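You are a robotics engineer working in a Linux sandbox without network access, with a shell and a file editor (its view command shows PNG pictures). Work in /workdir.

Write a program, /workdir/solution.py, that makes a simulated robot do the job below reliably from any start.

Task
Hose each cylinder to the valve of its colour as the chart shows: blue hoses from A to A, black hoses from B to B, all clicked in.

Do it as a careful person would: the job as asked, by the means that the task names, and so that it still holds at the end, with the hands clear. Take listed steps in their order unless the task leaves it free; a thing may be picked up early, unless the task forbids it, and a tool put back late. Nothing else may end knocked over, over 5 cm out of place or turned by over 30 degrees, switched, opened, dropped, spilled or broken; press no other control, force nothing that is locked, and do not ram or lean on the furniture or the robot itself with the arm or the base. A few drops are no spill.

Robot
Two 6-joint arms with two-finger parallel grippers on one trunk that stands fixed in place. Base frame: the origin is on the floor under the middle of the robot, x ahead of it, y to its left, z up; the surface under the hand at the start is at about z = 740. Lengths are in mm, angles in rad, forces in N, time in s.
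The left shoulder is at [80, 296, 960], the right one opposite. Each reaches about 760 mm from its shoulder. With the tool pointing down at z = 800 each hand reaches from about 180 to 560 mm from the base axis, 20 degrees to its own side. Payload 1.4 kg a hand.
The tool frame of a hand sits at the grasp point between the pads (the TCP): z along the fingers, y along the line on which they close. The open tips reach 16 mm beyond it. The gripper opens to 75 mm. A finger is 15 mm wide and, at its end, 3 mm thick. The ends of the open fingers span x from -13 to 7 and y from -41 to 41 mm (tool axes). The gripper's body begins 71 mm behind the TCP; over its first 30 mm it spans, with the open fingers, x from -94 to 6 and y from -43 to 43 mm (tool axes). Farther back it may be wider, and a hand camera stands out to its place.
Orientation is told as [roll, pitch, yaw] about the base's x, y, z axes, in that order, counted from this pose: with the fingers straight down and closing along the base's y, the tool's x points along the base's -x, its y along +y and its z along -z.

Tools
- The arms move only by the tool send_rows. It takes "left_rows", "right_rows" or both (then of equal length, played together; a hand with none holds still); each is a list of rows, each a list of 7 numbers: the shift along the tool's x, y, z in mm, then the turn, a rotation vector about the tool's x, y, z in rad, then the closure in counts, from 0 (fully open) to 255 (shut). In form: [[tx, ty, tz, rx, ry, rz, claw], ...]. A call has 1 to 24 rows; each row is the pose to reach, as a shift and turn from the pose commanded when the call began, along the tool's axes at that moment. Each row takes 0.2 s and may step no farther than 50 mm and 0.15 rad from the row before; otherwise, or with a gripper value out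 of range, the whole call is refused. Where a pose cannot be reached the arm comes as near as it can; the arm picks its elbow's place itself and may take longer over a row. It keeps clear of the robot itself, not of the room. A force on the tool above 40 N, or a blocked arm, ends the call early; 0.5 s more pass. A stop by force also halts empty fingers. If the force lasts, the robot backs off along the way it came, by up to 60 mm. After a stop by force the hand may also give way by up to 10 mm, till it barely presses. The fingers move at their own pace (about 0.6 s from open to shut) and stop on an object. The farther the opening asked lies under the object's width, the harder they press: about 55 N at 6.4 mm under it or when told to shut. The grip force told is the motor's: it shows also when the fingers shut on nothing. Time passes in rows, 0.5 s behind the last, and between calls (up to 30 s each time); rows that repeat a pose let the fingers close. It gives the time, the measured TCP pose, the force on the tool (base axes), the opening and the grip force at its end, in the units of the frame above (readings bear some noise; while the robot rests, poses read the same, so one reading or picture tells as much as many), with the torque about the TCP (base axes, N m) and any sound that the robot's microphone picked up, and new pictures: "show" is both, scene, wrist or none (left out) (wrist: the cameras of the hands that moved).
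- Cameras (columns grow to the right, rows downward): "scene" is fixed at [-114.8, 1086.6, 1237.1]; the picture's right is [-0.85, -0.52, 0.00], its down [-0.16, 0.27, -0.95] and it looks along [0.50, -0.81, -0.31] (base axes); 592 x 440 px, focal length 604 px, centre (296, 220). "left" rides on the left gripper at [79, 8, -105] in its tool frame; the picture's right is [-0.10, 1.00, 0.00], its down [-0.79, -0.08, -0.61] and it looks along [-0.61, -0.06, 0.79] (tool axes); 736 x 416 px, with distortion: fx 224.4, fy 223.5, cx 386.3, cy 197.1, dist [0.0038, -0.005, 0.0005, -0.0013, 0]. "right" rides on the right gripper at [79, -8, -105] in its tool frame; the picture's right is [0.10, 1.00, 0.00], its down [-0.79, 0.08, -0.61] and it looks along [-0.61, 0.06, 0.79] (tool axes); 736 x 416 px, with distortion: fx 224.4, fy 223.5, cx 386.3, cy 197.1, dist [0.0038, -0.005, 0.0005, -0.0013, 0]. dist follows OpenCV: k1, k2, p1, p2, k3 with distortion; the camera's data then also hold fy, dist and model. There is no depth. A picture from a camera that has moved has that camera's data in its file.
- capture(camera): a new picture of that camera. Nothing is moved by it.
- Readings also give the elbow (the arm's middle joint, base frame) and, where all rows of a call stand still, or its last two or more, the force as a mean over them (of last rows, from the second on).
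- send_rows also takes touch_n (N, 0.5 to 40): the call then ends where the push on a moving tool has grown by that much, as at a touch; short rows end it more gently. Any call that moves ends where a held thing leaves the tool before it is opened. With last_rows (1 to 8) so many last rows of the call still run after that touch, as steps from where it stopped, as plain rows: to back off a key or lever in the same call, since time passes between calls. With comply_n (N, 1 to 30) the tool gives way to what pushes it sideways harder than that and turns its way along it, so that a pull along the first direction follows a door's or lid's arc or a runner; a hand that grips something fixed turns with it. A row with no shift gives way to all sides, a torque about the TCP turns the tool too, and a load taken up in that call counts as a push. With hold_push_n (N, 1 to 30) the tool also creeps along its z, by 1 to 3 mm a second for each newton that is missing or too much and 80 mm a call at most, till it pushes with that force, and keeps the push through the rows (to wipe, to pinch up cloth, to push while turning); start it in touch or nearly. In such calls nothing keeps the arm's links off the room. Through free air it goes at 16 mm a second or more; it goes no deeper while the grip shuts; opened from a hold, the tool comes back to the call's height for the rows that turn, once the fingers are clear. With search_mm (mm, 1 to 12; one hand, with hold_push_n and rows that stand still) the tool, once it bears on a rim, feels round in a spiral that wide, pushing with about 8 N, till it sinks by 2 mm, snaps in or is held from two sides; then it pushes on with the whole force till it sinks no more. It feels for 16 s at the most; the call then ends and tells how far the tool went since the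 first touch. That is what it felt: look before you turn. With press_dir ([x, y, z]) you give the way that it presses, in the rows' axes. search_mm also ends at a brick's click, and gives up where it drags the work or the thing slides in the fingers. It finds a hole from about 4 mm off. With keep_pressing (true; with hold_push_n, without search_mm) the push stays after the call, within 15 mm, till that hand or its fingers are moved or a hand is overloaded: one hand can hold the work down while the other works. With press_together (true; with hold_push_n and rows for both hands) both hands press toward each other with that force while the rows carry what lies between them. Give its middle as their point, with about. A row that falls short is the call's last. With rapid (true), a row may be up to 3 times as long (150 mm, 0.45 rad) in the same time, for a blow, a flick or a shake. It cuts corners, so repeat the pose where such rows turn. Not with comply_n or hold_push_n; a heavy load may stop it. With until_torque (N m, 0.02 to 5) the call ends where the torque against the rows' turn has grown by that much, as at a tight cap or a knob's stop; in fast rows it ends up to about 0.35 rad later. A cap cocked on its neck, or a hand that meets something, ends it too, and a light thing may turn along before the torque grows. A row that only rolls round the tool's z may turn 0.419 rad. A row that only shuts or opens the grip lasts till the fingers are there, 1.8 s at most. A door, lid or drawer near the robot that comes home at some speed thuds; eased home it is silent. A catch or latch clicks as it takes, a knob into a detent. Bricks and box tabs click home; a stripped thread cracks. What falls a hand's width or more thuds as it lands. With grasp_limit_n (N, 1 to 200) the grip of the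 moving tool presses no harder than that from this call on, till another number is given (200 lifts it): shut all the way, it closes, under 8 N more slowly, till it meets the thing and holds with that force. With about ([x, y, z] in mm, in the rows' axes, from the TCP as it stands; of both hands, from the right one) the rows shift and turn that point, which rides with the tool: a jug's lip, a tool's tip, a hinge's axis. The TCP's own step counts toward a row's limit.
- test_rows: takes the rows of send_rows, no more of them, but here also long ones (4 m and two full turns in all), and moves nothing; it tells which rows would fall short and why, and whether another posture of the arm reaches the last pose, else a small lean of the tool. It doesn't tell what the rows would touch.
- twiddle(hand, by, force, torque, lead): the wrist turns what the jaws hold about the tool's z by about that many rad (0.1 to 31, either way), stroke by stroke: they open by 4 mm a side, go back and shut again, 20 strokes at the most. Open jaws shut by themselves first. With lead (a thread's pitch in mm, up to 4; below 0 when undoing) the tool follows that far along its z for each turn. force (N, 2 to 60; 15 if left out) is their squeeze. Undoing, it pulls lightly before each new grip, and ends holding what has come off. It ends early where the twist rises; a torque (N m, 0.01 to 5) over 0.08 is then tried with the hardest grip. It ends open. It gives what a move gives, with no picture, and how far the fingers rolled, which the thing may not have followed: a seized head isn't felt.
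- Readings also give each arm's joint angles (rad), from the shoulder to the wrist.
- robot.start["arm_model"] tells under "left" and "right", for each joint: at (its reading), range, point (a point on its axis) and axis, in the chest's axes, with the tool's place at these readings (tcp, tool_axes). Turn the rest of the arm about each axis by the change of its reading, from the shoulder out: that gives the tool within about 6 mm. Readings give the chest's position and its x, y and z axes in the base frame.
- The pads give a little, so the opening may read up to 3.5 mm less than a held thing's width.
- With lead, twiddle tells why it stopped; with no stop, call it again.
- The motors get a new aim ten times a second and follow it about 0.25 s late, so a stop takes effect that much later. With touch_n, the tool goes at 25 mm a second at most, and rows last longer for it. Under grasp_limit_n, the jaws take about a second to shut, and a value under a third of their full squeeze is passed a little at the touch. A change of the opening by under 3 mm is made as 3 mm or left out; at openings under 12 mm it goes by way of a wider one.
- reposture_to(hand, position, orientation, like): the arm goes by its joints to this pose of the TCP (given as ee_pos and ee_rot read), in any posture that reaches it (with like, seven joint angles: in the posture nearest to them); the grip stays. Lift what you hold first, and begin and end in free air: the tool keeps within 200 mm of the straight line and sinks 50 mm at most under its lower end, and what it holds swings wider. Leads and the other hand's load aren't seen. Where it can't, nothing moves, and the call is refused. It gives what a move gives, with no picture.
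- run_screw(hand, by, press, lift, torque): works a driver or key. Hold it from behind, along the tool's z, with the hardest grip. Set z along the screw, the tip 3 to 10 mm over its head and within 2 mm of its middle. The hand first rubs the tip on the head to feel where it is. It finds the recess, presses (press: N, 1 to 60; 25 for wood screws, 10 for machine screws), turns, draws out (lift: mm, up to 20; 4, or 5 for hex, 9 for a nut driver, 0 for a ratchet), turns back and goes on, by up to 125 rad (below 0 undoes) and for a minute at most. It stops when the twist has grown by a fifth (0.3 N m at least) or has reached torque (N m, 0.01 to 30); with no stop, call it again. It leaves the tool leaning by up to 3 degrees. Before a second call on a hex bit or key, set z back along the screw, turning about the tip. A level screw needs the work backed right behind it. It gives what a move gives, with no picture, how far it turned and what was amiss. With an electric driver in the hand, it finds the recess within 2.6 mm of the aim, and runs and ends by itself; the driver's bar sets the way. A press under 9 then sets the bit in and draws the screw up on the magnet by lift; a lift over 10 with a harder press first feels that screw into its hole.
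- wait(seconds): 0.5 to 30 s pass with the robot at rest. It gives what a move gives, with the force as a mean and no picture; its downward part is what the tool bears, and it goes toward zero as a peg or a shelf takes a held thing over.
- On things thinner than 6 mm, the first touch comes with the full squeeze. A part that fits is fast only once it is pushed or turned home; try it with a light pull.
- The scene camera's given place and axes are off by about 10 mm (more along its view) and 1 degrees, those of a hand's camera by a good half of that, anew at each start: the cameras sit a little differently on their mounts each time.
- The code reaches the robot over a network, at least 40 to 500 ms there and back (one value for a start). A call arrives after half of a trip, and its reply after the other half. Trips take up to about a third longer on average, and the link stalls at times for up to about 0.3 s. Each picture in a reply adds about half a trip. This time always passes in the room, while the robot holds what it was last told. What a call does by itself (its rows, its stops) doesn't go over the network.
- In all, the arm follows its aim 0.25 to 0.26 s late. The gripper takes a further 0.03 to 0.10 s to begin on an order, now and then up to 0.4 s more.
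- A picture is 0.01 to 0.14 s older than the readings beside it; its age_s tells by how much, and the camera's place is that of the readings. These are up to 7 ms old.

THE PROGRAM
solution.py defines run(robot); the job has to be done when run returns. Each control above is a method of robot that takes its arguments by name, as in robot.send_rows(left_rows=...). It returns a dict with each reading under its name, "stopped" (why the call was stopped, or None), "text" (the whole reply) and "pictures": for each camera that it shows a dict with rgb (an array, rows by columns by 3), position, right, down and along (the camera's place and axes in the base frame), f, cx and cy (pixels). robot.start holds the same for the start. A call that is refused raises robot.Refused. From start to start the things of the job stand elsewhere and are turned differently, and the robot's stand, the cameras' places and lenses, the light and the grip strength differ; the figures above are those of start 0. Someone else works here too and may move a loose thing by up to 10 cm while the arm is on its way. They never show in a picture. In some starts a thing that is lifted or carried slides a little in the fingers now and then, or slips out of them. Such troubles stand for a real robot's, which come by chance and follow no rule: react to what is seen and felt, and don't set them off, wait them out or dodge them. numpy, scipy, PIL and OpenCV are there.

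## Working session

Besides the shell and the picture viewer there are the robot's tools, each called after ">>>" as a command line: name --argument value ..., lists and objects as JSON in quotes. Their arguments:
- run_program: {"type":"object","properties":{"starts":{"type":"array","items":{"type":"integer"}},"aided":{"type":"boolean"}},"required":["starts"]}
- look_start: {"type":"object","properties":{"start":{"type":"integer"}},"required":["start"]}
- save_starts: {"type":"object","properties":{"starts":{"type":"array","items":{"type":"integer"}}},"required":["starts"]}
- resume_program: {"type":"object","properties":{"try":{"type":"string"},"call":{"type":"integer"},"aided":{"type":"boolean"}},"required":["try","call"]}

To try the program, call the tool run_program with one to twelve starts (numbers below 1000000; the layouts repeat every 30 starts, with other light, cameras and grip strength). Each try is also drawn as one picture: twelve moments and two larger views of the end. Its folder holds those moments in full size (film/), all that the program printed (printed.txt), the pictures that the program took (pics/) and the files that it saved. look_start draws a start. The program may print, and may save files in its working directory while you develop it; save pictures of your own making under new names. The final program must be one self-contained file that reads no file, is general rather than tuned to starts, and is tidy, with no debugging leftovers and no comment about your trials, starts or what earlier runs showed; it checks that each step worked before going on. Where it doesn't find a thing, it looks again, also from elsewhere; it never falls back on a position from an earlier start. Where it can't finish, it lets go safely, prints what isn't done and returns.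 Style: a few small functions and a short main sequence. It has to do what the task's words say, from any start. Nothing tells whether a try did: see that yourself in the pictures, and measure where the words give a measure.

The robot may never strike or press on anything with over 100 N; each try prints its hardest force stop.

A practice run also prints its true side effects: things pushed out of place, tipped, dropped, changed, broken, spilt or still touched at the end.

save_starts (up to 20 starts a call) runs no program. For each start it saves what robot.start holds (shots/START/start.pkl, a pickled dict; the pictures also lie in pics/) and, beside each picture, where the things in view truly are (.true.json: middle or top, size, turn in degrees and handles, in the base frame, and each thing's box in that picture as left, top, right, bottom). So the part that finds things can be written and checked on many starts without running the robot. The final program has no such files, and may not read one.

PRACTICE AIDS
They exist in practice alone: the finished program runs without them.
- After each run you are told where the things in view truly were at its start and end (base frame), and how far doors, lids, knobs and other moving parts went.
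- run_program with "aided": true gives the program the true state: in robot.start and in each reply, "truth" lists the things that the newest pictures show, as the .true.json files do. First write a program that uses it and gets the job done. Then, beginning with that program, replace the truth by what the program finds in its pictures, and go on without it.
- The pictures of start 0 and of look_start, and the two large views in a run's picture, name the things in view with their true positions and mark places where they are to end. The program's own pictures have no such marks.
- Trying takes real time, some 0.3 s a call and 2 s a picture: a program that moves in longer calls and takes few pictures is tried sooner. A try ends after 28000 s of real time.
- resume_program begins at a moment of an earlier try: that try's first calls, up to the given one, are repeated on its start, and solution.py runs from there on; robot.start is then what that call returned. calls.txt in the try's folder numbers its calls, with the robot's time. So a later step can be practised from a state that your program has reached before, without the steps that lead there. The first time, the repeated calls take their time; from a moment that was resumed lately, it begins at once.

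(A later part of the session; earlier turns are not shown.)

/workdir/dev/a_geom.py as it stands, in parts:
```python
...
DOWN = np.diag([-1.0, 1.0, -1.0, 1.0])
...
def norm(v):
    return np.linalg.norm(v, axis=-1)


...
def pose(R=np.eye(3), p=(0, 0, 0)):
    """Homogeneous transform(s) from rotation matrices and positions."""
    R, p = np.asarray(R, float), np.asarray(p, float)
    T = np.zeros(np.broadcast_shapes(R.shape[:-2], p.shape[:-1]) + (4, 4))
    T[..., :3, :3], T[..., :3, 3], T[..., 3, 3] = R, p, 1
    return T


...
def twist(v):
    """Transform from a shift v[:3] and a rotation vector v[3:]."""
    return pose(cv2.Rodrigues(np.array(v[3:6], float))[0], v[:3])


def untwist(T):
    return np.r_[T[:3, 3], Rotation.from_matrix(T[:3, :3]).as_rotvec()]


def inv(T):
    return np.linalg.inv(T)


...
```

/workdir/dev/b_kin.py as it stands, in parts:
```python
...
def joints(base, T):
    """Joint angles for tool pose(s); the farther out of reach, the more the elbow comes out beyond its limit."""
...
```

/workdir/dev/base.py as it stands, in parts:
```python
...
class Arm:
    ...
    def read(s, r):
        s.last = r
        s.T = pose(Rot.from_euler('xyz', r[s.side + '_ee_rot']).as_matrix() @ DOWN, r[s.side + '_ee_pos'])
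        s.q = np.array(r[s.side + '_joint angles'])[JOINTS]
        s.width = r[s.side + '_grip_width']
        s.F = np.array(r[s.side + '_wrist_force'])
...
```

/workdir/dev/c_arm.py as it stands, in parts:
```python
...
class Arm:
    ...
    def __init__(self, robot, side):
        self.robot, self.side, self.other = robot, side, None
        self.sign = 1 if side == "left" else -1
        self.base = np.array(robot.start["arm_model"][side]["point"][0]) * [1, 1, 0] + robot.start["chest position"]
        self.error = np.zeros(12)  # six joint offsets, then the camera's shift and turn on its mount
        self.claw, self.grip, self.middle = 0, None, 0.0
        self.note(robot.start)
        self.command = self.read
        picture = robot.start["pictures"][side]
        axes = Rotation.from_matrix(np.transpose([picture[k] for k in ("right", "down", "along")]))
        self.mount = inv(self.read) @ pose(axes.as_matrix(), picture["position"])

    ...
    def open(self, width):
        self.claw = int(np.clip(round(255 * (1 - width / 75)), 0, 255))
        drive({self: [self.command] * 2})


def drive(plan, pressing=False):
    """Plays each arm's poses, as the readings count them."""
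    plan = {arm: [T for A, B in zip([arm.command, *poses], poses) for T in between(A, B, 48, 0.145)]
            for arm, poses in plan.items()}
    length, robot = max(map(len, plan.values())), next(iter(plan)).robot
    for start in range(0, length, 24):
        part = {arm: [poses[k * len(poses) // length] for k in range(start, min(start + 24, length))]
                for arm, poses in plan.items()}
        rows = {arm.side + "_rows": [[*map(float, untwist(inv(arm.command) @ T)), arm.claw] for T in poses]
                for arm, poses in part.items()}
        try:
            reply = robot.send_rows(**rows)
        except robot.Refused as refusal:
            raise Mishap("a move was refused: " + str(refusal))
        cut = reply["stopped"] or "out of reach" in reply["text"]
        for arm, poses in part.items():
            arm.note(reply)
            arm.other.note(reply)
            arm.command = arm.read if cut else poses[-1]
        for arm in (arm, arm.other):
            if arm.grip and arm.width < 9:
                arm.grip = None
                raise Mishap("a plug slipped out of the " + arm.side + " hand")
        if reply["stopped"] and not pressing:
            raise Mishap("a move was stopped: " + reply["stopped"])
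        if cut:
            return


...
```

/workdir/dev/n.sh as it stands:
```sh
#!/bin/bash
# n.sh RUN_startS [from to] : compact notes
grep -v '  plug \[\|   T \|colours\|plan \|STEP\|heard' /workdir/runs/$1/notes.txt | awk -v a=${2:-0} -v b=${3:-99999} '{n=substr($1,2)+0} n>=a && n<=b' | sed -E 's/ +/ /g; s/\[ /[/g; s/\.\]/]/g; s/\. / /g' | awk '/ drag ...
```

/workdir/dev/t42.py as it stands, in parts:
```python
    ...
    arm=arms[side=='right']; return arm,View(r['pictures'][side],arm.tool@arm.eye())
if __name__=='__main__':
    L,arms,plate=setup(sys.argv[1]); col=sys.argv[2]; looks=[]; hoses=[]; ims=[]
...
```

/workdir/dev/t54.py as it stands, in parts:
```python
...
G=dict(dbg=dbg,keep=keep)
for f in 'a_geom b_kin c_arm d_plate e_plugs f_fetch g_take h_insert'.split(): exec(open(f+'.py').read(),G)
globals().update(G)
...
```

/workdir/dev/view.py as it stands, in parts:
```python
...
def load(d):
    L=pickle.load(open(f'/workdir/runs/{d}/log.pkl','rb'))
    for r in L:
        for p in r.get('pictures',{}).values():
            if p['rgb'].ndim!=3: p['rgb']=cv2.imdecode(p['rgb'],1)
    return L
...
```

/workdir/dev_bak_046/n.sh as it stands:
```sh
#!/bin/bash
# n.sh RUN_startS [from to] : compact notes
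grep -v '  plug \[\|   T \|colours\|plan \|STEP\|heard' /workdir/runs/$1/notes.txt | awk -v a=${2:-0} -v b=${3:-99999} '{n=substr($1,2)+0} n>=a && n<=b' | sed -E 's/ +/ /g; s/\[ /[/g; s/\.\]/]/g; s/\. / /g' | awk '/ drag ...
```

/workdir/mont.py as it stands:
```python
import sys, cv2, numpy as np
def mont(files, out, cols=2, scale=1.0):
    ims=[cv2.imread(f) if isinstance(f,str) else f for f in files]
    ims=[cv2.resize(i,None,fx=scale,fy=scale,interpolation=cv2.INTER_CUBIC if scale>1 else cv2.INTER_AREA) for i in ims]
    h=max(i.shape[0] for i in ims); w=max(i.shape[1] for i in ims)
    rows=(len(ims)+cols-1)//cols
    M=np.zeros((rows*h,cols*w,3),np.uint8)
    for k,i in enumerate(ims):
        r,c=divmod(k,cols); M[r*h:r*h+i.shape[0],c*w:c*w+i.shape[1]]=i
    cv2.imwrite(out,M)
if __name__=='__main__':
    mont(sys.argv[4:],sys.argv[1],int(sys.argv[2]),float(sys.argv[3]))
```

>>> run_program --starts '[68,74,92,96,99,105,109,113]' --aided true

```text
start 68: the program ran to its end; ended at 1375 s after 946 calls; force stops 1, the hardest at 40 N; side effects: none; picture: runs/047_start68/film.png
truly, at the start (base frame, mm): blue air hose middle [349.0, 483.0, 744.0]; blue hose plug middle [334.0, 381.0, 746.0], turned 9.0 degrees; blue hose plug middle [395.0, 391.0, 746.0], turned 9.0 degrees; blue air hose middle [365.0, 388.0, 747.0]; blue hose plug middle [336.0, 289.0, 746.0], turned 6.0 degrees; blue hose plug middle [398.0, 295.0, 746.0], turned 5.0 degrees; blue air hose middle [623.0, 399.0, 744.0]; blue hose plug middle [561.0, 317.0, 746.0], turned -19.0 degrees; blue hose plug middle [620.0, 296.0, 746.0], turned -19.0 degrees; black air hose middle [244.0, -183.0, 744.0]; black hose plug middle [230.0, -81.0, 746.0], turned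 -9.0 degrees; black hose plug middle [291.0, -91.0, 746.0], turned -9.0 degrees; black air hose middle [405.0, -313.0, 744.0]; black hose plug middle [361.0, -219.0, 746.0], turned 7.0 degrees; black hose plug middle [423.0, -211.0, 746.0], turned 7.0 degrees; black air hose middle [497.0, -273.0, 744.0]
truly, at the end (base frame, mm): blue air hose middle [285.0, 510.0, 750.0]; blue hose plug middle [320.0, 457.0, 747.0], turned 89.0 degrees; blue hose plug middle [327.0, 414.0, 752.0], turned 8.0 degrees; blue air hose middle [244.0, 500.0, 766.0]; blue hose plug middle [353.0, 449.0, 749.0], turned -139.0 degrees; blue air hose middle [286.0, 422.0, 747.0]; blue hose plug middle [243.0, 337.0, 747.0], turned 138.0 degrees; black air hose middle [244.0, -183.0, 744.0]; black hose plug middle [230.0, -81.0, 746.0], turned -9.0 degrees; black hose plug middle [291.0, -91.0, 746.0], turned -9.0 degrees; black air hose middle [421.0, 63.0, 853.0]; black hose plug middle [400.0, -38.0, 788.0], turned 174.0 degrees; black hose plug middle [456.0, 142.0, 788.0], turned -159.0 degrees; black air hose middle [497.0, -273.0, 744.0]; black hose plug middle [492.0, -170.0, 746.0], turned -15.0 degrees; black hose plug middle [552.0, -186.0, 746.0], turned -15.0 degrees
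TimeoutError

start 74: the program ran to its end; ended at 1359 s after 900 calls; force stops 6, the hardest at 46 N; side effects: none; picture: runs/047_start74/film.png
truly, at the start (base frame, mm): blue air hose middle [239.0, 360.0, 746.0]; blue hose plug middle [206.0, 273.0, 748.0], turned 148.0 degrees; blue hose plug middle [231.0, 264.0, 747.0], turned -174.0 degrees; blue air hose middle [332.0, 320.0, 744.0]; blue hose plug middle [348.0, 218.0, 746.0], turned 27.0 degrees; blue hose plug middle [404.0, 246.0, 746.0], turned 26.0 degrees; blue air hose middle [472.0, 365.0, 744.0]; blue hose plug middle [448.0, 264.0, 746.0], turned 4.0 degrees; blue hose plug middle [510.0, 269.0, 746.0], turned 4.0 degrees; black air hose middle [256.0, -409.0, 746.0]; black hose plug middle [233.0, -310.0, 747.0], turned -4.0 degrees; black hose plug middle [290.0, -312.0, 747.0], turned -3.0 degrees; black air hose middle [280.0, -331.0, 744.0]; black hose plug middle [282.0, -227.0, 746.0], turned -19.0 degrees; black hose plug middle [341.0, -248.0, 746.0], turned -19.0 degrees; black air hose middle [483.0, -336.0, 744.0]
truly, at the end (base frame, mm): blue air hose middle [239.0, 360.0, 746.0]; blue hose plug middle [231.0, 264.0, 747.0], turned -174.0 degrees; blue air hose middle [453.0, 189.0, 758.0]; blue hose plug middle [457.0, 302.0, 748.0], turned -164.0 degrees; blue hose plug middle [340.0, 188.0, 749.0], turned -74.0 degrees; blue air hose middle [472.0, 365.0, 744.0]; blue hose plug middle [448.0, 264.0, 746.0], turned 4.0 degrees; blue hose plug middle [510.0, 269.0, 746.0], turned 4.0 degrees; black air hose middle [213.0, -283.0, 749.0]; black hose plug middle [301.0, -251.0, 752.0], turned -77.0 degrees; black hose plug middle [250.0,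 -196.0, 748.0], turned -12.0 degrees; black air hose middle [276.0, -336.0, 744.0]; black hose plug middle [279.0, -235.0, 747.0], turned -19.0 degrees; black hose plug middle [332.0, -250.0, 746.0], turned -18.0 degrees; black air hose middle [414.0, -42.0, 838.0]; black hose plug middle [456.0, 42.0, 788.0], turned -168.0 degrees
TimeoutError

start 92: the program ran to its end; ended at 1370 s after 998 calls; force stops 1, the hardest at 41 N; side effects: none; picture: runs/047_start92/film.png
truly, at the start (base frame, mm): blue air hose middle [237.0, 303.0, 744.0]; blue hose plug middle [238.0, 199.0, 746.0], turned 18.0 degrees; blue hose plug middle [297.0, 218.0, 746.0], turned 18.0 degrees; blue air hose middle [401.0, 349.0, 744.0]; blue hose plug middle [366.0, 252.0, 746.0], turned -3.0 degrees; blue hose plug middle [428.0, 249.0, 746.0], turned -3.0 degrees; blue air hose middle [547.0, 326.0, 744.0]; blue hose plug middle [520.0, 227.0, 746.0], turned 2.0 degrees; blue hose plug middle [582.0, 229.0, 746.0], turned 2.0 degrees; black air hose middle [238.0, -300.0, 744.0]; black hose plug middle [237.0, -196.0, 746.0], turned -17.0 degrees; black hose plug middle [296.0, -214.0, 747.0], turned -17.0 degrees; black air hose middle [345.0, -395.0, 744.0]; black hose plug middle [293.0, -306.0, 746.0], turned 13.0 degrees; black hose plug middle [354.0, -292.0, 746.0], turned 13.0 degrees; black air hose middle [473.0, -432.0, 744.0]
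truly, at the end (base frame, mm): blue air hose middle [382.0, 346.0, 744.0]; blue hose plug middle [399.0, 241.0, 746.0], turned 28.0 degrees; blue hose plug middle [462.0, 280.0, 746.0], turned 32.0 degrees; blue air hose middle [238.0, -274.0, 758.0]; blue hose plug middle [317.0, -246.0, 751.0], turned -95.0 degrees; blue hose plug middle [259.0, -186.0, 749.0], turned -17.0 degrees; blue air hose middle [423.0, 29.0, 879.0]; blue hose plug middle [456.0, 94.0, 787.0], turned -138.0 degrees; blue hose plug middle [400.0, -45.0, 787.0], turned 133.0 degrees; black air hose middle [238.0, -299.0, 744.0]; black hose plug middle [237.0, -197.0, 746.0], turned -17.0 degrees; black hose plug middle [297.0, -214.0, 747.0], turned -17.0 degrees; black air hose middle [426.0, -45.0, 876.0]; black hose plug middle [456.0, 42.0, 788.0], turned -166.0 degrees; black hose plug middle [400.0, -139.0, 788.0], turned -174.0 degrees; black air hose middle [369.0, -47.0, 873.0]
TimeoutError

start 96: the program ran to its end; ended at 1305 s after 830 calls; force stops 0; side effects: none; picture: runs/047_start96/film.png
truly, at the start (base frame, mm): blue air hose middle [325.0, 363.0, 744.0]; blue hose plug middle [288.0, 266.0, 746.0], turned -3.0 degrees; blue hose plug middle [350.0, 263.0, 746.0], turned -3.0 degrees; blue air hose middle [434.0, 409.0, 744.0]; blue hose plug middle [393.0, 315.0, 746.0], turned -6.0 degrees; blue hose plug middle [455.0, 308.0, 746.0], turned -6.0 degrees; blue air hose middle [497.0, 352.0, 744.0]; blue hose plug middle [479.0, 245.0, 746.0], turned 20.0 degrees; blue hose plug middle [537.0, 267.0, 746.0], turned 20.0 degrees; black air hose middle [313.0, -319.0, 744.0]; black hose plug middle [302.0, -217.0, 746.0], turned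 -12.0 degrees; black hose plug middle [363.0, -229.0, 746.0], turned -12.0 degrees; black air hose middle [418.0, -335.0, 744.0]; black hose plug middle [401.0, -233.0, 746.0], turned -8.0 degrees; black hose plug middle [462.0, -242.0, 746.0], turned -8.0 degrees; black air hose middle [612.0, -356.0, 744.0]
truly, at the end (base frame, mm): blue air hose middle [210.0, -313.0, 692.0]; blue hose plug middle [273.0, -203.0, 747.0], turned -37.0 degrees; blue air hose middle [434.0, 409.0, 744.0]; blue hose plug middle [455.0, 308.0, 746.0], turned -6.0 degrees; blue air hose middle [497.0, 352.0, 744.0]; blue hose plug middle [479.0, 245.0, 746.0], turned 20.0 degrees; blue hose plug middle [537.0, 267.0, 746.0], turned 20.0 degrees; black air hose middle [480.0, 3.0, 874.0]; black hose plug middle [451.0, -89.0, 788.0], turned 168.0 degrees; black hose plug middle [506.0, 92.0, 788.0], turned 166.0 degrees; black air hose middle [417.0, -335.0, 744.0]; black hose plug middle [400.0, -233.0, 746.0], turned -7.0 degrees; black hose plug middle [462.0, -242.0, 746.0], turned -8.0 degrees; black air hose middle [612.0, -356.0, 744.0]; black hose plug middle [563.0, -265.0, 746.0], turned 11.0 degrees; black hose plug middle [624.0, -253.0, 746.0], turned 11.0 degrees

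start 99: the program ran to its end; ended at 1358 s after 869 calls; force stops 1, the hardest at 40 N; side effects: air black hose0 a is still touched; air black hose0 is still touched; picture: runs/047_start99/film.png
truly, at the start (base frame, mm): blue air hose middle [323.0, 293.0, 744.0]; blue hose plug middle [280.0, 200.0, 746.0], turned -7.0 degrees; blue hose plug middle [342.0, 192.0, 746.0], turned -7.0 degrees; blue air hose middle [495.0, 290.0, 744.0]; blue hose plug middle [467.0, 191.0, 746.0], turned 1.0 degrees; blue hose plug middle [529.0, 192.0, 746.0], turned 1.0 degrees; blue air hose middle [619.0, 297.0, 744.0]; blue hose plug middle [609.0, 195.0, 746.0], turned 12.0 degrees; blue hose plug middle [670.0, 207.0, 746.0], turned 12.0 degrees; black air hose middle [390.0, -435.0, 744.0]; black hose plug middle [363.0, -335.0, 746.0], turned -3.0 degrees; black hose plug middle [425.0, -338.0, 746.0], turned -3.0 degrees; black air hose middle [469.0, -355.0, 744.0]; black hose plug middle [439.0, -256.0, 746.0], turned 0.0 degrees; black hose plug middle [501.0, -257.0, 746.0], turned 0.0 degrees; black air hose middle [632.0, -377.0, 744.0]
truly, at the end (base frame, mm): blue air hose middle [275.0, -310.0, 702.0]; blue hose plug middle [375.0, -217.0, 748.0], turned -59.0 degrees; blue air hose middle [495.0, 290.0, 744.0]; blue hose plug middle [467.0, 191.0, 746.0], turned 1.0 degrees; blue hose plug middle [529.0, 192.0, 746.0], turned 1.0 degrees; blue air hose middle [619.0, 297.0, 744.0]; blue hose plug middle [609.0, 195.0, 746.0], turned 12.0 degrees; blue hose plug middle [670.0, 207.0, 746.0], turned 12.0 degrees; black air hose middle [317.0, -32.0, 969.0]; black hose plug middle [382.0, -48.0, 931.0], turned 179.0 degrees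; black hose plug middle [329.0, -39.0, 840.0], turned 174.0 degrees; black air hose middle [510.0, -39.0, 852.0]; black hose plug middle [556.0, 42.0, 788.0], turned -165.0 degrees; black hose plug middle [499.0, -140.0, 788.0], turned -172.0 degrees; black air hose middle [632.0, -377.0, 744.0]; black hose plug middle [611.0, -276.0, 746.0], turned -6.0 degrees
TimeoutError

start 105: the program ran to its end; ended at 1368 s after 877 calls; force stops 0; side effects: none; picture: runs/047_start105/film.png
truly, at the start (base frame, mm): blue air hose middle [390.0, 271.0, 744.0]; blue hose plug middle [335.0, 184.0, 746.0], turned -15.0 degrees; blue hose plug middle [394.0, 168.0, 746.0], turned -15.0 degrees; blue air hose middle [544.0, 329.0, 744.0]; blue hose plug middle [476.0, 252.0, 746.0], turned -24.0 degrees; blue hose plug middle [532.0, 226.0, 746.0], turned -24.0 degrees; blue air hose middle [727.0, 305.0, 744.0]; blue hose plug middle [647.0, 240.0, 746.0], turned -33.0 degrees; blue hose plug middle [699.0, 206.0, 746.0], turned -33.0 degrees; black air hose middle [347.0, -340.0, 744.0]; black hose plug middle [323.0, -239.0, 746.0], turned -4.0 degrees; black hose plug middle [385.0, -244.0, 746.0], turned -4.0 degrees; black air hose middle [548.0, -356.0, 744.0]; black hose plug middle [478.0, -280.0, 746.0], turned 25.0 degrees; black hose plug middle [534.0, -254.0, 746.0], turned 25.0 degrees; black air hose middle [674.0, -324.0, 744.0]
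truly, at the end (base frame, mm): blue air hose middle [330.0, -289.0, 748.0]; blue hose plug middle [336.0, -217.0, 747.0], turned -56.0 degrees; blue hose plug middle [349.0, -186.0, 749.0], turned 4.0 degrees; blue air hose middle [544.0, 329.0, 744.0]; blue hose plug middle [476.0, 251.0, 746.0], turned -24.0 degrees; blue hose plug middle [532.0, 226.0, 746.0], turned -24.0 degrees; blue air hose middle [727.0, 305.0, 744.0]; blue hose plug middle [647.0, 240.0, 746.0], turned -33.0 degrees; blue hose plug middle [699.0, 206.0, 746.0], turned -33.0 degrees; black air hose middle [530.0, -49.0, 876.0]; black hose plug middle [501.0, -139.0, 788.0], turned 163.0 degrees; black hose plug middle [555.0, 41.0, 789.0], turned 161.0 degrees; black air hose middle [345.0, -513.0, 744.0]; black hose plug middle [340.0, -407.0, 746.0], turned -22.0 degrees; black hose plug middle [437.0, -445.0, 746.0], turned -37.0 degrees; black air hose middle [674.0, -324.0, 744.0]
TimeoutError

start 109: the program ran to its end; ended at 1431 s after 955 calls; force stops 0; side effects: air blue hose1 a is still touched; air blue hose1 is still touched; air black hose0 is still touched; picture: runs/047_start109/film.png
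truly, at the start (base frame, mm): blue air hose middle [308.0, 213.0, 744.0]; blue hose plug middle [279.0, 114.0, 746.0], turned 1.0 degrees; blue hose plug middle [341.0, 116.0, 746.0], turned 1.0 degrees; blue air hose middle [438.0, 332.0, 744.0]; blue hose plug middle [465.0, 233.0, 746.0], turned 33.0 degrees; blue hose plug middle [517.0, 266.0, 746.0], turned 33.0 degrees; blue air hose middle [593.0, 302.0, 744.0]; blue hose plug middle [563.0, 204.0, 746.0], turned 1.0 degrees; blue hose plug middle [625.0, 204.0, 746.0], turned 1.0 degrees; black air hose middle [345.0, -397.0, 744.0]; black hose plug middle [360.0, -295.0, 746.0], turned -26.0 degrees; black hose plug middle [416.0, -322.0, 746.0], turned -26.0 degrees; black air hose middle [509.0, -354.0, 744.0]; black hose plug middle [457.0, -265.0, 746.0], turned 13.0 degrees; black hose plug middle [517.0, -252.0, 746.0], turned 13.0 degrees; black air hose middle [709.0, -385.0, 744.0]
truly, at the end (base frame, mm): blue air hose middle [348.0, -295.0, 745.0]; blue hose plug middle [312.0, -226.0, 748.0], turned -28.0 degrees; blue hose plug middle [357.0, -182.0, 747.0], turned 7.0 degrees; blue air hose middle [517.0, 19.0, 1097.0]; blue hose plug middle [596.0, 58.0, 1080.0], turned -136.0 degrees; blue hose plug middle [526.0, 20.0, 961.0], turned -146.0 degrees; blue air hose middle [593.0, 302.0, 744.0]; blue hose plug middle [563.0, 204.0, 746.0], turned 1.0 degrees; black air hose middle [522.0, -56.0, 880.0]; black hose plug middle [501.0, -138.0, 788.0], turned 162.0 degrees; black hose plug middle [555.0, 39.0, 789.0], turned 169.0 degrees; black air hose middle [503.0, -359.0, 744.0]; black hose plug middle [421.0, -285.0, 746.0], turned 30.0 degrees; black hose plug middle [517.0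, -252.0, 746.0], turned 12.0 degrees; black air hose middle [709.0, -385.0, 744.0]; black hose plug middle [659.0, -295.0, 746.0], turned 11.0 degrees
TimeoutError

start 113: the program ran to its end; ended at 1378 s after 975 calls; force stops 3, the hardest at 41 N; side effects: air blue hose0 a is still touched; picture: runs/047_start113/film.png
truly, at the start (base frame, mm): blue air hose middle [365.0, 203.0, 744.0]; blue hose plug middle [331.0, 106.0, 746.0], turned -2.0 degrees; blue hose plug middle [393.0, 104.0, 746.0], turned -2.0 degrees; blue air hose middle [449.0, 257.0, 744.0]; blue hose plug middle [463.0, 155.0, 746.0], turned 25.0 degrees; blue hose plug middle [519.0, 181.0, 746.0], turned 25.0 degrees; blue air hose middle [686.0, 190.0, 744.0]; blue hose plug middle [632.0, 108.0, 746.0], turned -24.0 degrees; blue hose plug middle [689.0, 83.0, 746.0], turned -24.0 degrees; black air hose middle [391.0, -450.0, 744.0]; black hose plug middle [360.0, -352.0, 746.0], turned 0.0 degrees; black hose plug middle [422.0, -352.0, 746.0], turned 0.0 degrees; black air hose middle [504.0, -419.0, 744.0]; black hose plug middle [479.0, -318.0, 746.0], turned -4.0 degrees; black hose plug middle [541.0, -322.0, 746.0], turned -4.0 degrees; black air hose middle [729.0, -327.0, 744.0]
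truly, at the end (base frame, mm): blue air hose middle [526.0, -26.0, 1043.0]; blue hose plug middle [559.0, 43.0, 1010.0], turned -144.0 degrees; blue hose plug middle [524.0, -16.0, 912.0], turned -131.0 degrees; blue air hose middle [370.0, 422.0, 749.0]; blue hose plug middle [297.0, 327.0, 747.0], turned -9.0 degrees; blue hose plug middle [458.0, 332.0, 748.0], turned 23.0 degrees; blue air hose middle [686.0, 190.0, 744.0]; blue hose plug middle [632.0, 108.0, 746.0], turned -24.0 degrees; blue hose plug middle [689.0, 83.0, 746.0], turned -24.0 degrees; black air hose middle [399.0, 386.0, 747.0]; black hose plug middle [381.0, 309.0, 756.0], turned 10.0 degrees; black hose plug middle [319.0, 349.0, 750.0], turned -85.0 degrees; black air hose middle [532.0, -96.0, 874.0]; black hose plug middle [500.0, -189.0, 788.0], turned 174.0 degrees; black hose plug middle [556.0, -8.0, 788.0], turned 160.0 degrees; black air hose middle [729.0, -327.0, 744.0]
TimeoutError
```

```bash
cd /workdir/dev; python3 ev.py 047 | cut -c1-330; grep -h pulse ../runs/047_start*/notes.txt | grep True | awk '{print $(NF-1)}' | cut -d: -f1 | sort | uniq -c
```

```text
105 1364s 
   (9,7)@44 P T l+ r+ L* R* Hl w0 Hl w0 Hl w50 Hl w-50 !CAUGHT@185 =FAIL 
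   (8,6)@186 P T r+ l+ R.4 r+ R.4 r-4 Hr2 w0 Hr w0 Hr w50 Hr w-50 !CAUGHT@378 T r+ l-4 Hl2 w0 Hl w0 Hl w50 Hl w-50 !CAUGHT@506 !stand@520 !stand@534 D !pinch@560 D !pinch@578 D !pinch@596 D !pinch@614 D !pinch@632 D !pinch@650 D !pinch@668 !gone@681 D !pinch@698 D !pinch@716 D !pinch@733 D !pinch@749 D !pinch@767 D !pinch@782 D 
   (5,3)@820 D !pinch@837 D P !pick@875
109 1425s 
   (9,7)@45 ok (8,6)@181 P T r+ l+ R.4 r+ R.4 r+ R.4 Hl2 w0 Hl w0 Hl w50 Hl w-50 !CAUGHT@381 T r+ l-4 Hl2 w0 Hl w0 Hl w50 Hl w-50 !CAUGHT@514 !stand@528 !stand@542 P !pick@570 D !pinch@586 D !pinch@604 D !pinch@621 D !pinch@639 D !pinch@655 D !pinch@673 D !pinch@691 D !pinch@709 D !pinch@727 D !pinch@744 P !pick@760 D P T r+ l+ 
113 1372s 
   (9,7)@43 P T l+ r+ L* R.4 r-3 r+ R.4 r+ R.4 POP@312 Hl w0 Hl w0 Hl w50 Hl w-50 !CAUGHT@365 !stand@378 !stand@392 P T l+ r+ L* R.2 R* Hr2 w0 Hr w0 Hr w50 Hr w-50 !CAUGHT@530 =FAIL 
   (8,6)@532 P T r-4 Hr2 w0 Hr w0 Hr w50 Hr w-50 !CAUGHT@655 T r-4 Hr2 w0 Hr w0 Hr w50 Hr w-50 !CAUGHT@759 T !take@784 T !take@808 !STOP@834 D P T r-4 Hr2 w0 Hr w0 Hr w50 Hr w-50 !CAUGHT@973
68 1365s 
   (9,7)@38 ok (8,6)@165 P T r+ l+ R.4 r+ R.4 r+ R.4 Hl2 w0 Hl w0 Hl w50 Hl w-50 !CAUGHT@365 T r+ l+ R.4 r+ R.4 r+ R.4 Hr2 w0 Hr w0 Hr w50 Hr w-50 !CAUGHT@528 !reach@545 !stand@559 P T r+ l+ R.4 r+ R.4 r+ R.4 Hr Hl2 w0 Hl w0 Hl w50 Hl w-50 !CAUGHT@772 !reach@787 !reach@801 D !pinch@825 D6
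74 1355s 
   (9,7)@41 ok (8,6)@180 P T r+ l-2 l+ R.4 r+ R.4 r+ R.4 Hr2 w0 Hr w0 Hr w50 Hr w-50 !CAUGHT@415 !stand@430 !reach@444 P !pick@467 P !pick@485 D !pinch@502 D !pinch@518 D !pinch@536 D !pinch@554 D !pinch@571 D !pinch@589 D !pinch@606 D !pinch@624 D !pinch@642 D !pinch@660 D !pinch@678 D !pinch@696 D !pinch@714 D !pinch@732 D !pi
   (5,3)@770 D P T !take@835 !STOP@860 D !pinch@884 P !pick@898
92 1366s 
   (9,7)@41 ok (8,6)@172 P T r+ l+ R.4 r+ R* L. L* Hl2 w0 Hl w0 Hl w50 Hl w-50 !CAUGHT@320 =FAIL 
   (5,3)@322 P T !take@363 T l+ r+ L* R* =OK 
   (0,10)@486 P T r+ l+ R* L.4 l-8 POP@828 Hl2 w0 Hl w0 Hl w50 Hl w-50 !CAUGHT@848 !stand@863 !stand@878 D P !pick@930 P !pick@947 D P !pick@982 P !pick@996
96 1301s 
   (9,7)@43 ok (8,6)@169 P T r+ l+ R.4 r+ R.4 r+ R.4 Hr Hl2 w0 Hl w0 Hl w50 Hl w-50 !CAUGHT@374 T r+ l-4 Hl2 w0 Hl w0 Hl w50 Hl w-50 !CAUGHT@504 !stand@518 !stand@532 P !pick@557 P !pick@575 P !pick@595 D !pinch@613 D !pinch@631 D !pinch@649 D !pinch@667 D !pinch@685 D !pinch@702 D !pinch@720 D !pinch@738 D !pinch@756 D !pinch@7
99 1354s 
   (9,7)@46 ok (8,6)@174 P T r+ l+ R.4 r+ R.4 r+ R.4 Hr2 w0 Hr w0 Hr w50 Hr w-50 !CAUGHT@352 T r+ l-4 Hl2 w0 Hl w0 Hl w50 Hl w-50 !CAUGHT@488 !stand@502 !stand@516 !STOP@523 P !pick@545 P !pick@565 P !pick@583 D !pinch@603 D !pinch@621 D !pinch@639 D !pinch@656 D !pinch@674 D !pinch@692 D !pinch@710 D !pinch@728 D !pinch@746 D !
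   (5,3)@799 P T !take@841 T !take@867
      7 18
     13 21
      2 24
```

```bash
cd /workdir/dev; ./n.sh 047_start105 100 330 | cut -c1-200; ./n.sh 047_start109 200 381 | cut -c1-200
```

```text
[113 190s] drag right 56 4 [9.9 -0.6 -0.8] ..2.. 3.5:[1.8 -0.7 -1.1] 3.5:[1.8 -0.7 -1.7] upright 6.1
[117 194s] pulse left 1.4 [-0.9 -1.7 -6.3] 12:12/-9.0 15:14/-10.6 18:14/-16.1 True
[123 201s] pulse right 1.4 [3.5 -1.4 -5.8] 12:12/-7.5 15:15/-8.8 18:17/-9.4 21:18/-13.9 True
[170 246s] held left [2, 1, 2, 8, 23]
[170 246s] withdraw left 0
[174 249s] held left [19]
[174 249s] withdraw left 0
[178 252s] held left [24]
[178 252s] withdraw left 50
[183 255s] held left [14, 17]
[183 255s] withdraw left -50
[185 255s] MISHAP the left hand is caught in a hose
[186 257s] DONE (9, 7) False
[198 280s] pick left [316 170 747] clutter 0 0 miss [0.6 -0.2 -3.3] 13.7 [-1.1 0.4 -0.2]
[213 314s] standing [(0.98, [317.0, -2.0, 741.0]), (0.79, [316.0, 27.0, 741.0])]
[213 314s] lifted 0.83
[219 324s] take right [315.5 7.6 741.2] axis [0.162 -0.188 -0.969] miss [0.1 -0.83 0.91 0 0 -0 ] 13.7
[242 352s] drag right 59 5 [10 -0.4 0.4] ..5.. 4.0:[-3 -0.6 -0.5] 4.0:[-3 -0.6 -0.9] upright 6.5
[256 367s] drag left 56 6 [8 -0.9 -0.8] ..2.. 3.5:[1.8 0 -1.9] 3.5:[1.8 0 -1.8] upright 5.8
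[259 370s] >> stopped in row 1 (right hand): the arm was blocked; the commanded pose is now the measured one
[260 372s] pulse right 1.4 [-1.5 -1.2 -5.2] 12:10/-7.5 15:14/-9.1 18:3/-4.2 False
[263 376s] >> stopped in row 1 (right hand): the arm was blocked; the commanded pose is now the measured one
[264 378s] pulse right -2.0 [-1.1 -1.2 -7 ] 12:16/-9.5 15:4/-3.8 False
[268 383s] >> stopped in row 1 (right hand): the arm was blocked; the commanded pose is now the measured one
[269 384s] pulse right 4.9 [0 0.9 -6.4] 12:15/-8.6 15:16/-9.8 18:2/-4.1 False
[273 390s] >> stopped in row 1 (right hand): the arm was blocked (hand on something outside); the commanded pose is now the measured one
[274 392s] pulse right -5.4 [-1.2 -1.1 -6.2] 12:16/-8.5 15:18/-11.3 18:7/-3.2 False
[288 411s] drag right 59 5 [3.2 0.5 0.3] ..1.. 3.5:[2.7 0.4 0.3] 4.0:[2.6 0.4 0.3] upright 3.3
[290 413s] >> stopped in row 1 (right hand): the arm was blocked; the commanded pose is now the measured one
[291 414s] pulse right 1.4 [4.1 1.6 -2 ] 12:14/-3.7 15:-0/6.6 False
[293 418s] >> stopped in row 1 (right hand): the arm was blocked; the commanded pose is now the measured one
[294 420s] pulse right -2.0 [3.9 3.3 -2.7] 12:0/5.2 False
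[297 424s] >> stopped in row 1 (right hand): the arm was blocked; the commanded pose is now the measured one
[298 426s] pulse right -5.4 [4 4.8 -2.7] 12:13/-4.5 15:-0/5.6 False
[303 432s] >> stopped in row 1 (right hand): the arm was blocked (hand on something outside); the commanded pose is now the measured one
[304 433s] pulse right -8.9 [4.8 2.6 -1.4] 12:22/-4.3 15:21/-7.3 18:26/-8.3 21:5/2.3 False
[308 440s] PORT NOT SEEN right []
[318 454s] drag right 59 5 [-1.4 -0.7 -1.5] ..1.. 3.5:[-1.4 -0.6 -2 ] 4.0:[-1.3 -0.7 -1.8] upright -2.4
[210 316s] standing [(0.97, [322.0, 6.0, 741.0]), (0.76, [323.0, 29.0, 741.0])]
[210 316s] lifted 1.11
[216 327s] take right [324.5 10.5 741.5] axis [0.193 -0.181 -0.964] miss [-1.83 -1.63 1.37 0 -0.01 -0.01] 13.3
[241 355s] drag right 59 5 [9.8 1.3 0.2] ..6.. 4.5:[-2.1 0 -0.2] 4.5:[-2.1 -0.1 -0.8] upright 7.1
[255 370s] drag left 56 6 [8.7 -0.7 -0.8] ..2.. 3.5:[2.9 0.2 -1.6] 3.5:[2.9 0.1 -1.9] upright 5.2
[258 374s] >> stopped in row 1 (right hand): the arm was blocked; the commanded pose is now the measured one
[259 375s] pulse right 1.4 [0.2 0.3 -5.3] 12:14/-7.1 15:16/-9.2 18:3/-4.1 False
[262 379s] >> stopped in row 1 (right hand): the arm was blocked; the commanded pose is now the measured one
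[263 380s] pulse right -2.0 [0.1 0.3 -6.8] 12:12/-8.9 15:4/-3.3 False
[266 385s] >> stopped in row 1 (right hand): the arm was blocked; the commanded pose is now the measured one
[267 387s] pulse right 4.9 [1.4 2.2 -6 ] 12:15/-8.0 15:3/-2.9 False
[271 392s] >> stopped in row 1 (right hand): the arm was blocked (hand on something outside); the commanded pose is now the measured one
[272 394s] pulse right -5.4 [0.6 0.5 -6.3] 12:16/-8.0 15:18/-9.9 18:7/-3.1 False
[276 401s] PORT NOT SEEN right []
[288 415s] drag right 59 5 [0.3 2.2 0.2] ..2.. 3.5:[-2.1 -0.1 -1.8] 4.0:[-2.1 -0.2 -2.2] upright 7.7
[290 417s] >> stopped in row 1 (right hand): the arm was blocked; the commanded pose is now the measured one
[291 419s] pulse right 1.4 [0.3 -0.4 -6.1] 12:13/-8.1 15:4/-3.2 False
[295 424s] >> stopped in row 1 (right hand): the arm was blocked; the commanded pose is now the measured one
[296 426s] pulse right -2.0 [0.8 -0.4 -5.9] 12:13/-8.3 15:17/-9.9 18:2/-4.2 False
[299 430s] >> stopped in row 1 (right hand): the arm was blocked (hand on something outside); the commanded pose is now the measured one
[300 431s] pulse right -5.4 [1 -0.3 -6.5] 12:15/-8.9 15:5/-3.7 False
[305 437s] >> stopped in row 1 (right hand): the arm was blocked (hand on something outside); the commanded pose is now the measured one
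[306 438s] pulse right -8.9 [1.4 -2.6 0.2] 12:17/-2.7 15:21/-6.9 18:26/-8.3 21:2/1.4 False
[310 445s] PORT NOT SEEN right []
[320 458s] drag right 59 6 [-1.3 -0.1 -1.2] ..1.. 3.5:[-1.6 -0.1 -1.8] 4.0:[-1.6 -0.1 -1.8] upright 6.1
[322 460s] >> stopped in row 1 (right hand): the arm was blocked; the commanded pose is now the measured one
[323 462s] pulse right -2.0 [-0.3 0 -6.1] 12:14/-8.1 15:4/-2.9 False
[327 467s] >> stopped in row 1 (right hand): the arm was blocked (hand on something outside); the commanded pose is now the measured one
[328 468s] pulse right -5.4 [0.9 -0.2 -5.5] 12:14/-7.3 15:18/-10.0 18:7/-2.2 False
[331 472s] >> stopped in row 1 (right hand): the arm was blocked; the commanded pose is now the measured one
[332 474s] pulse right 1.4 [1.4 1.3 -5.5] 12:13/-7.8 15:4/-2.2 False
[336 479s] >> stopped in row 1 (right hand): the arm was blocked; the commanded pose is now the measured one
[337 481s] pulse right 4.9 [1.8 1.8 -5.2] 12:12/-7.1 15:17/-7.9 18:1/-2.1 False
[347 494s] crept right [10, 6, 9, 7, 8]
[365 510s] held left [65]
[367 512s] held left [76]
[367 512s] withdraw left 0
[371 515s] held left [80]
[371 515s] withdraw left 0
[375 517s] held left [80]
[375 517s] withdraw left 50
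[379 520s] held left [81]
[379 520s] withdraw left -50
[381 520s] MISHAP the left hand is caught in a hose
```

```bash
cd /workdir/dev; cat > t56.py <<'E'
import pickle,sys,numpy as np
np.set_printoptions(precision=2,suppress=True,linewidth=200)
L=pickle.load(open('/workdir/runs/%s/log.pkl'%sys.argv[1],'rb')); a,b=map(int,sys.argv[2:4])
for r in L:
    if r.get('call')=='send_rows' and a<=r['n']<=b:
        for k in r['kw']:
            if not k.endswith('rows'): continue
            side=k.split('_')[0]; R=np.array(r['kw'][k])
            extra=[l for l in r['text'].split('\n') if not l.startswith(('left_','right_','chest','t:','stops so far','left joints','right joints'))]
            print(r['n'],side[0],len(R),np.round(r[side+'_ee_pos']).astype(int),np.array(r[side+'_joint angles'])[[0,1,3,4,5,6]],np.round(r[side+'_wrist_force']).astype(int),'d %.0f %.2f'%(np.linalg.norm(R[-1,:3]),np.linalg.norm(R[-1,3:6])),' '.join(extra)[:150])
E
python3 t56.py 047_start105 150 172; python3 t56.py 047_start109 339 367
```

```text
150 l 1 [559  59 802] [ 0.27  1.02  1.17  0.56  0.7  -1.18] [-4  0  1] d 11 0.10 
151 l 1 [561  71 800] [ 0.27  1.02  1.13  0.64  0.79 -1.2 ] [-3  0  0] d 11 0.10 
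152 l 1 [561  83 802] [ 0.28  1.02  1.08  0.74  0.89 -1.23] [0 0 0] d 12 0.10 
153 l 1 [561  96 805] [ 0.28  1.02  1.03  0.82  0.98 -1.25] [-2  1  0] d 14 0.10 
154 l 1 [559 110 809] [ 0.28  1.03  0.99  0.91  1.08 -1.29] [ 2 -1  0] d 15 0.10 
155 l 1 [561 121 811] [ 0.29  1.06  0.9   1.    1.17 -1.28] [-6  2 -1] d 10 0.10 
156 l 1 [560 130 815] [ 0.31  1.08  0.83  1.08  1.26 -1.28] [-7  2  1] d 11 0.10 
157 l 1 [560 140 821] [ 0.32  1.11  0.74  1.17  1.36 -1.28] [-4  2  0] d 12 0.10 
158 l 1 [559 152 828] [ 0.33  1.14  0.65  1.26  1.46 -1.27] [2 0 1] d 14 0.10 
159 l 1 [557 162 839] [ 0.35  1.17  0.58  1.34  1.56 -1.27] [-6  3 -1] d 15 0.10 
160 l 1 [558 168 839] [ 0.34  1.17  0.57  1.36  1.56 -1.28] [2 0 0] d 11 0.00 
161 l 1 [557 180 842] [ 0.32  1.15  0.6   1.36  1.56 -1.3 ] [-1  0 -1] d 11 0.00 
162 l 1 [557 189 848] [ 0.3   1.12  0.63  1.35  1.56 -1.31] [ 5 -3  0] d 10 0.00 
163 l 1 [556 198 854] [ 0.28  1.1   0.65  1.35  1.56 -1.33] [ 3 -1  1] d 10 0.00 
164 l 1 [556 208 859] [ 0.26  1.07  0.69  1.35  1.56 -1.35] [ 7 -2  1] d 10 0.00 
165 l 1 [562 209 875] [ 0.26  1.06  0.64  1.36  1.56 -1.35] [4 0 0] d 13 0.02 
166 l 1 [567 211 885] [ 0.26  1.06  0.61  1.38  1.56 -1.36] [-6  1 -1] d 12 0.02 
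167 l 1 [571 213 897] [ 0.25  1.06  0.55  1.41  1.56 -1.36] [-6  1  0] d 12 0.02 
168 l 1 [583 213 908] [ 0.24  1.07  0.5   1.4   1.56 -1.37] [ 2 -1 -1] d 12 0.02 
169 l 1 [600 211 921] [ 0.24  1.08  0.43  1.37  1.56 -1.38] [ 5 -1  0] d 12 0.02 
170 l 1 [585 212 902] [ 0.24  1.09  0.48  1.4   1.56 -1.38] [-1 -1  0] d 12 0.02 
339 l 9 [608  65 892] [ 0.3   0.72  1.55 -0.14  1.11 -0.39] [ 1 -1  0] d 43 0.08 
340 r 4 [498 -46 804] [ 0.38  0.69  1.87 -0.18  0.99 -0.52] [ 3 -1  2] d 62 0.18 
341 r 6 [493 -48 812] [ 0.39  0.66  1.86 -0.1   1.01 -0.52] [-1  0 -1] d 18 0.00 
342 r 2 [494 -47 812] [ 0.39  0.66  1.86 -0.11  1.01 -0.52] [0 0 0] d 0 0.00 
343 r 1 [491 -57 810] [ 0.39  0.66  1.81  0.02  1.06 -0.54] [2 2 0] d 10 0.09 
344 r 1 [488 -66 811] [ 0.39  0.66  1.75  0.17  1.11 -0.57] [-2 -1  0] d 11 0.09 
345 r 1 [481 -78 810] [ 0.4   0.66  1.71  0.29  1.17 -0.59] [-2  0  1] d 12 0.09 
346 r 1 [474 -88 813] [ 0.41  0.66  1.65  0.43  1.23 -0.63] [-2  0  0] d 14 0.10 
347 r 1 [ 466 -101  817] [ 0.41  0.67  1.6   0.56  1.28 -0.66] [-2  0 -2] d 15 0.10 
348 r 1 [ 463 -107  822] [ 0.42  0.69  1.52  0.68  1.34 -0.66] [-2 -1  0] d 8 0.09 
349 r 1 [ 461 -116  826] [ 0.43  0.72  1.44  0.8   1.4  -0.66] [-4 -3  0] d 10 0.09 
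350 r 1 [ 457 -123  833] [ 0.44  0.76  1.35  0.92  1.45 -0.67] [-3 -1  0] d 11 0.09 
351 r 1 [ 452 -132  841] [ 0.45  0.78  1.28  1.03  1.51 -0.67] [-6 -2 -1] d 13 0.09 
352 r 1 [ 446 -141  851] [ 0.45  0.81  1.2   1.16  1.57 -0.67] [-1 -1  0] d 14 0.09 
353 r 1 [ 443 -148  853] [ 0.44  0.79  1.24  1.15  1.57 -0.68] [2 2 0] d 13 0.00 
354 r 1 [ 438 -160  862] [ 0.42  0.74  1.28  1.15  1.57 -0.7 ] [ 3  2 -1] d 13 0.00 
355 r 1 [ 433 -170  867] [ 0.41  0.7   1.33  1.15  1.57 -0.72] [0 0 0] d 13 0.00 
356 r 1 [ 428 -179  875] [ 0.39  0.66  1.37  1.15  1.57 -0.73] [1 1 0] d 13 0.00 
357 r 1 [ 427 -182  885] [ 0.39  0.65  1.35  1.19  1.57 -0.74] [-2 -1 -1] d 12 0.00 
358 r 1 [ 426 -184  897] [ 0.38  0.63  1.33  1.22  1.57 -0.74] [0 0 0] d 12 0.00 
359 r 1 [ 426 -186  910] [ 0.38  0.62  1.3   1.26  1.57 -0.74] [-2 -1 -1] d 12 0.00 
360 r 1 [ 426 -188  921] [ 0.38  0.61  1.26  1.31  1.57 -0.75] [3 1 0] d 13 0.00 
361 r 1 [ 424 -190  933] [ 0.37  0.6   1.24  1.34  1.57 -0.75] [0 0 0] d 13 0.00 
362 r 1 [ 423 -193  945] [ 0.36  0.59  1.2   1.39  1.57 -0.76] [1 1 0] d 13 0.00 
363 r 1 [ 421 -196  958] [ 0.36  0.58  1.17  1.43  1.57 -0.76] [3 1 1] d 13 0.00 
364 l 1 [606  71 894] [ 0.3   0.71  1.51 -0.04  1.13 -0.41] [ 0  0 -1] d 9 0.05 
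365 l 1 [611  66 898] [ 0.3   0.71  1.54 -0.13  1.11 -0.4 ] [ 2 -1  0] d 9 0.05 
366 l 1 [614  70 898] [ 0.31  0.73  1.45  0.02  1.16 -0.41] [-3  2 -1] d 7 0.08 
367 l 1 [608  65 889] [ 0.31  0.72  1.54 -0.12  1.11 -0.39] [ 4 -1 -1] d 7 0.08 
```

```bash
cd /workdir/dev; cat > t57.py <<'E'
# replay commands; list lags at calls
from view import *
G=dict(dbg=dbg,keep=keep)
for f in 'a_geom b_kin'.split(): exec(open(f+'.py').read(),G)
globals().update(G)
def replay(d,both=True):
    L=pickle.load(open('/workdir/runs/%s/log.pkl'%d,'rb'))
    rd=lambda r,s:pose(Rotation.from_euler('xyz',r[s+'_ee_rot']).as_matrix(),r[s+'_ee_pos'])@DOWN
    cmd={s:rd(L[0],s) for s in('left','right')}
    base={s:np.array(L[0]['arm_model'][s]['point'][0])*[1,1,0]+L[0]['chest position'] for s in cmd}
    for r in L:
        if r.get('call')!='send_rows': continue
        before=dict(cmd); sides=[k[:-5] for k in r['kw'] if k.endswith('_rows')]
        for s in sides: cmd[s]=cmd[s]@twist(r['kw'][s+'_rows'][-1][:6])
        for s in sides: yield r,s,cmd[s],rd(r,s),base[s],before[s]
        if r['stopped'] or 'out of reach' in r['text']:
            for s in (cmd if both and r['stopped'] else sides): cmd[s]=rd(r,s)
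if __name__=='__main__':
  np.set_printoptions(precision=2)
  for st in ('105','109','113'):
    last={}; k=0
    for r,s,c,t,b,c0 in replay('047_start'+st):
        p=last.get(s,t); last[s]=t
        dq=joints(b,c)-joints(b,p); lag=norm((c-p)[:3,3])
        if len(r['kw'][s+'_rows'])==1 and lag>55 and k<14:
            k+=1; print(st,r['n'],s[0],'lag %.0f %.2f'%(lag,norm(untwist(inv(p)@c)[3:])),dq,'moved %.1f'%norm((t-p)[:3,3]),r['stopped'])
  for r,s,c,t,b,c0 in replay('047_start109'):
    if 339<=r['n']<=367 and s=='left': print(r['n'],(c-t)[:3,3])
  for r,s,c,t,b,c0 in replay('047_start105'):
    if 165<=r['n']<=170: print(r['n'],(c-t)[:3,3],joints(b,c),joints(b,t))
E
python3 t57.py
```

```text
105 114 l lag 82 0.23 [0.   0.07 0.06 0.04 0.13 0.01] moved 2.6 None
105 115 l lag 100 0.29 [0.   0.09 0.07 0.07 0.16 0.  ] moved 2.3 None
105 116 l lag 117 0.34 [0.   0.11 0.08 0.08 0.2  0.  ] moved 5.3 None
105 119 r lag 62 0.18 [-0.01  0.07  0.04  0.01 -0.13 -0.  ] moved 1.7 None
105 120 r lag 75 0.22 [-0.01  0.08  0.05  0.02 -0.17  0.01] moved 1.5 None
105 121 r lag 89 0.27 [-0.01  0.1   0.05  0.03 -0.2   0.01] moved 1.3 None
105 122 r lag 102 0.31 [-0.01  0.11  0.06  0.03 -0.24  0.01] moved 4.5 None
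105 257 r lag 93 0.30 [-0.    0.08  0.04  0.17 -0.06 -0.01] moved 3.2 None
105 258 r lag 113 0.37 [-0.01  0.09  0.05  0.2  -0.09 -0.01] moved 1.8 None
105 259 r lag 134 0.44 [-0.    0.11  0.06  0.25 -0.1  -0.  ] moved 5.7 stopped in row 1 (right hand): the arm was blocked; the commanded pose is now the measured one
105 262 r lag 94 0.30 [-0.01  0.08  0.04  0.17 -0.05  0.  ] moved 4.0 None
105 263 r lag 114 0.37 [-0.01  0.1   0.05  0.22 -0.07  0.01] moved 6.1 stopped in row 1 (right hand): the arm was blocked; the commanded pose is now the measured one
105 266 r lag 92 0.29 [ 0.01  0.07  0.05  0.16 -0.09  0.01] moved 2.7 None
105 267 r lag 111 0.35 [ 0.    0.09  0.06  0.2  -0.09  0.02] moved 1.5 None
109 125 l lag 82 0.24 [-0.    0.07  0.06  0.05  0.14  0.01] moved 2.6 None
109 126 l lag 101 0.29 [ 0.    0.09  0.07  0.08  0.17 -0.  ] moved 2.0 None
109 127 l lag 119 0.35 [0.   0.11 0.07 0.1  0.2  0.  ] moved 5.5 None
109 130 r lag 62 0.18 [-0.    0.07  0.04  0.01 -0.14 -0.01] moved 2.1 None
109 131 r lag 75 0.23 [-0.01  0.08  0.05  0.02 -0.17  0.  ] moved 1.2 None
109 132 r lag 89 0.27 [-0.01  0.1   0.05  0.03 -0.21  0.  ] moved 1.1 None
109 133 r lag 102 0.32 [-0.01  0.11  0.06  0.04 -0.24  0.  ] moved 4.6 None
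109 256 r lag 94 0.30 [-0.    0.08  0.04  0.17 -0.06 -0.01] moved 2.8 None
109 257 r lag 115 0.37 [-0.01  0.1   0.06  0.2  -0.08 -0.  ] moved 2.5 None
109 258 r lag 135 0.43 [-0.01  0.11  0.07  0.24 -0.1  -0.  ] moved 6.1 stopped in row 1 (right hand): the arm was blocked; the commanded pose is now the measured one
109 261 r lag 95 0.31 [-0.01  0.09  0.04  0.18 -0.04 -0.  ] moved 2.6 None
109 262 r lag 116 0.38 [-0.01  0.1   0.04  0.22 -0.06 -0.  ] moved 6.3 stopped in row 1 (right hand): the arm was blocked; the commanded pose is now the measured one
109 265 r lag 93 0.29 [ 0.    0.08  0.05  0.16 -0.08  0.01] moved 2.7 None
109 266 r lag 112 0.35 [ 0.    0.09  0.06  0.19 -0.09  0.01] moved 5.9 stopped in row 1 (right hand): the arm was blocked; the commanded pose is now the measured one
113 118 l lag 89 0.24 [0.   0.07 0.08 0.04 0.12 0.01] moved 2.1 None
113 119 l lag 109 0.31 [0.   0.1  0.05 0.12 0.15 0.  ] moved 2.2 None
113 120 l lag 128 0.37 [0.   0.12 0.07 0.14 0.18 0.  ] moved 2.0 None
113 121 l lag 147 0.43 [0.   0.14 0.07 0.17 0.21 0.  ] moved 5.0 stopped in row 1 (left hand): the arm was blocked; the commanded pose is now the measured one
113 128 r lag 62 0.20 [ 0.01  0.07  0.04 -0.   -0.17 -0.  ] moved 1.4 None
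113 135 r lag 66 0.20 [ 0.01  0.08  0.04 -0.01 -0.17  0.01] moved 1.0 None
113 141 r lag 56 0.16 [ 0.01  0.07  0.03 -0.03 -0.15  0.01] moved 1.5 None
113 142 r lag 68 0.21 [ 0.01  0.09  0.03 -0.02 -0.19  0.01] moved 1.1 None
113 148 r lag 58 0.17 [ 0.01  0.07  0.03 -0.05 -0.16  0.01] moved 0.9 None
113 149 r lag 71 0.21 [ 0.01  0.08  0.04 -0.06 -0.2   0.  ] moved 0.7 None
113 254 r lag 58 0.19 [-0.01  0.09 -0.01 -0.03 -0.18  0.  ] moved 1.7 None
113 255 r lag 68 0.23 [-0.    0.11 -0.01 -0.03 -0.22  0.  ] moved 1.0 None
113 256 r lag 78 0.26 [-0.    0.12 -0.   -0.04 -0.26  0.  ] moved 1.3 None
113 257 r lag 88 0.30 [-0.    0.13 -0.01 -0.05 -0.29  0.  ] moved 1.1 None
339 [ 2.04 -1.07  6.78]
364 [ 2.96 -1.99 12.2 ]
365 [-0.46 -1.67  0.48]
366 [ 2.78 -2.79  3.07]
367 [ 1.84 -0.77  9.48]
165 [-0.23  0.43 -1.97] [-0.26  1.06 -1.16  0.03 -0.01 -1.36] [-0.26  1.06 -1.16  0.03 -0.01 -1.35]
166 [ 0.03  0.19 -0.7 ] [-0.25  1.07 -1.22  0.06 -0.01 -1.36] [-0.25  1.06 -1.21  0.05 -0.01 -1.36]
167 [ 1.17 -0.24 -1.41] [-0.25  1.07 -1.27  0.09 -0.01 -1.37] [-0.25  1.07 -1.27  0.09 -0.01 -1.36]
168 [-7.62  1.63 -1.43] [-0.24  1.08 -1.33  0.11 -0.01 -1.37] [-0.24  1.07 -1.31  0.07 -0.01 -1.37]
169 [-21.73   6.28  -3.  ] [-0.24  1.09 -1.39  0.14 -0.01 -1.38] [-0.24  1.09 -1.38  0.05 -0.01 -1.38]
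170 [-9.52  2.33  4.37] [-0.24  1.08 -1.33  0.11 -0.01 -1.37] [-0.24  1.09 -1.33  0.07 -0.01 -1.37]
```

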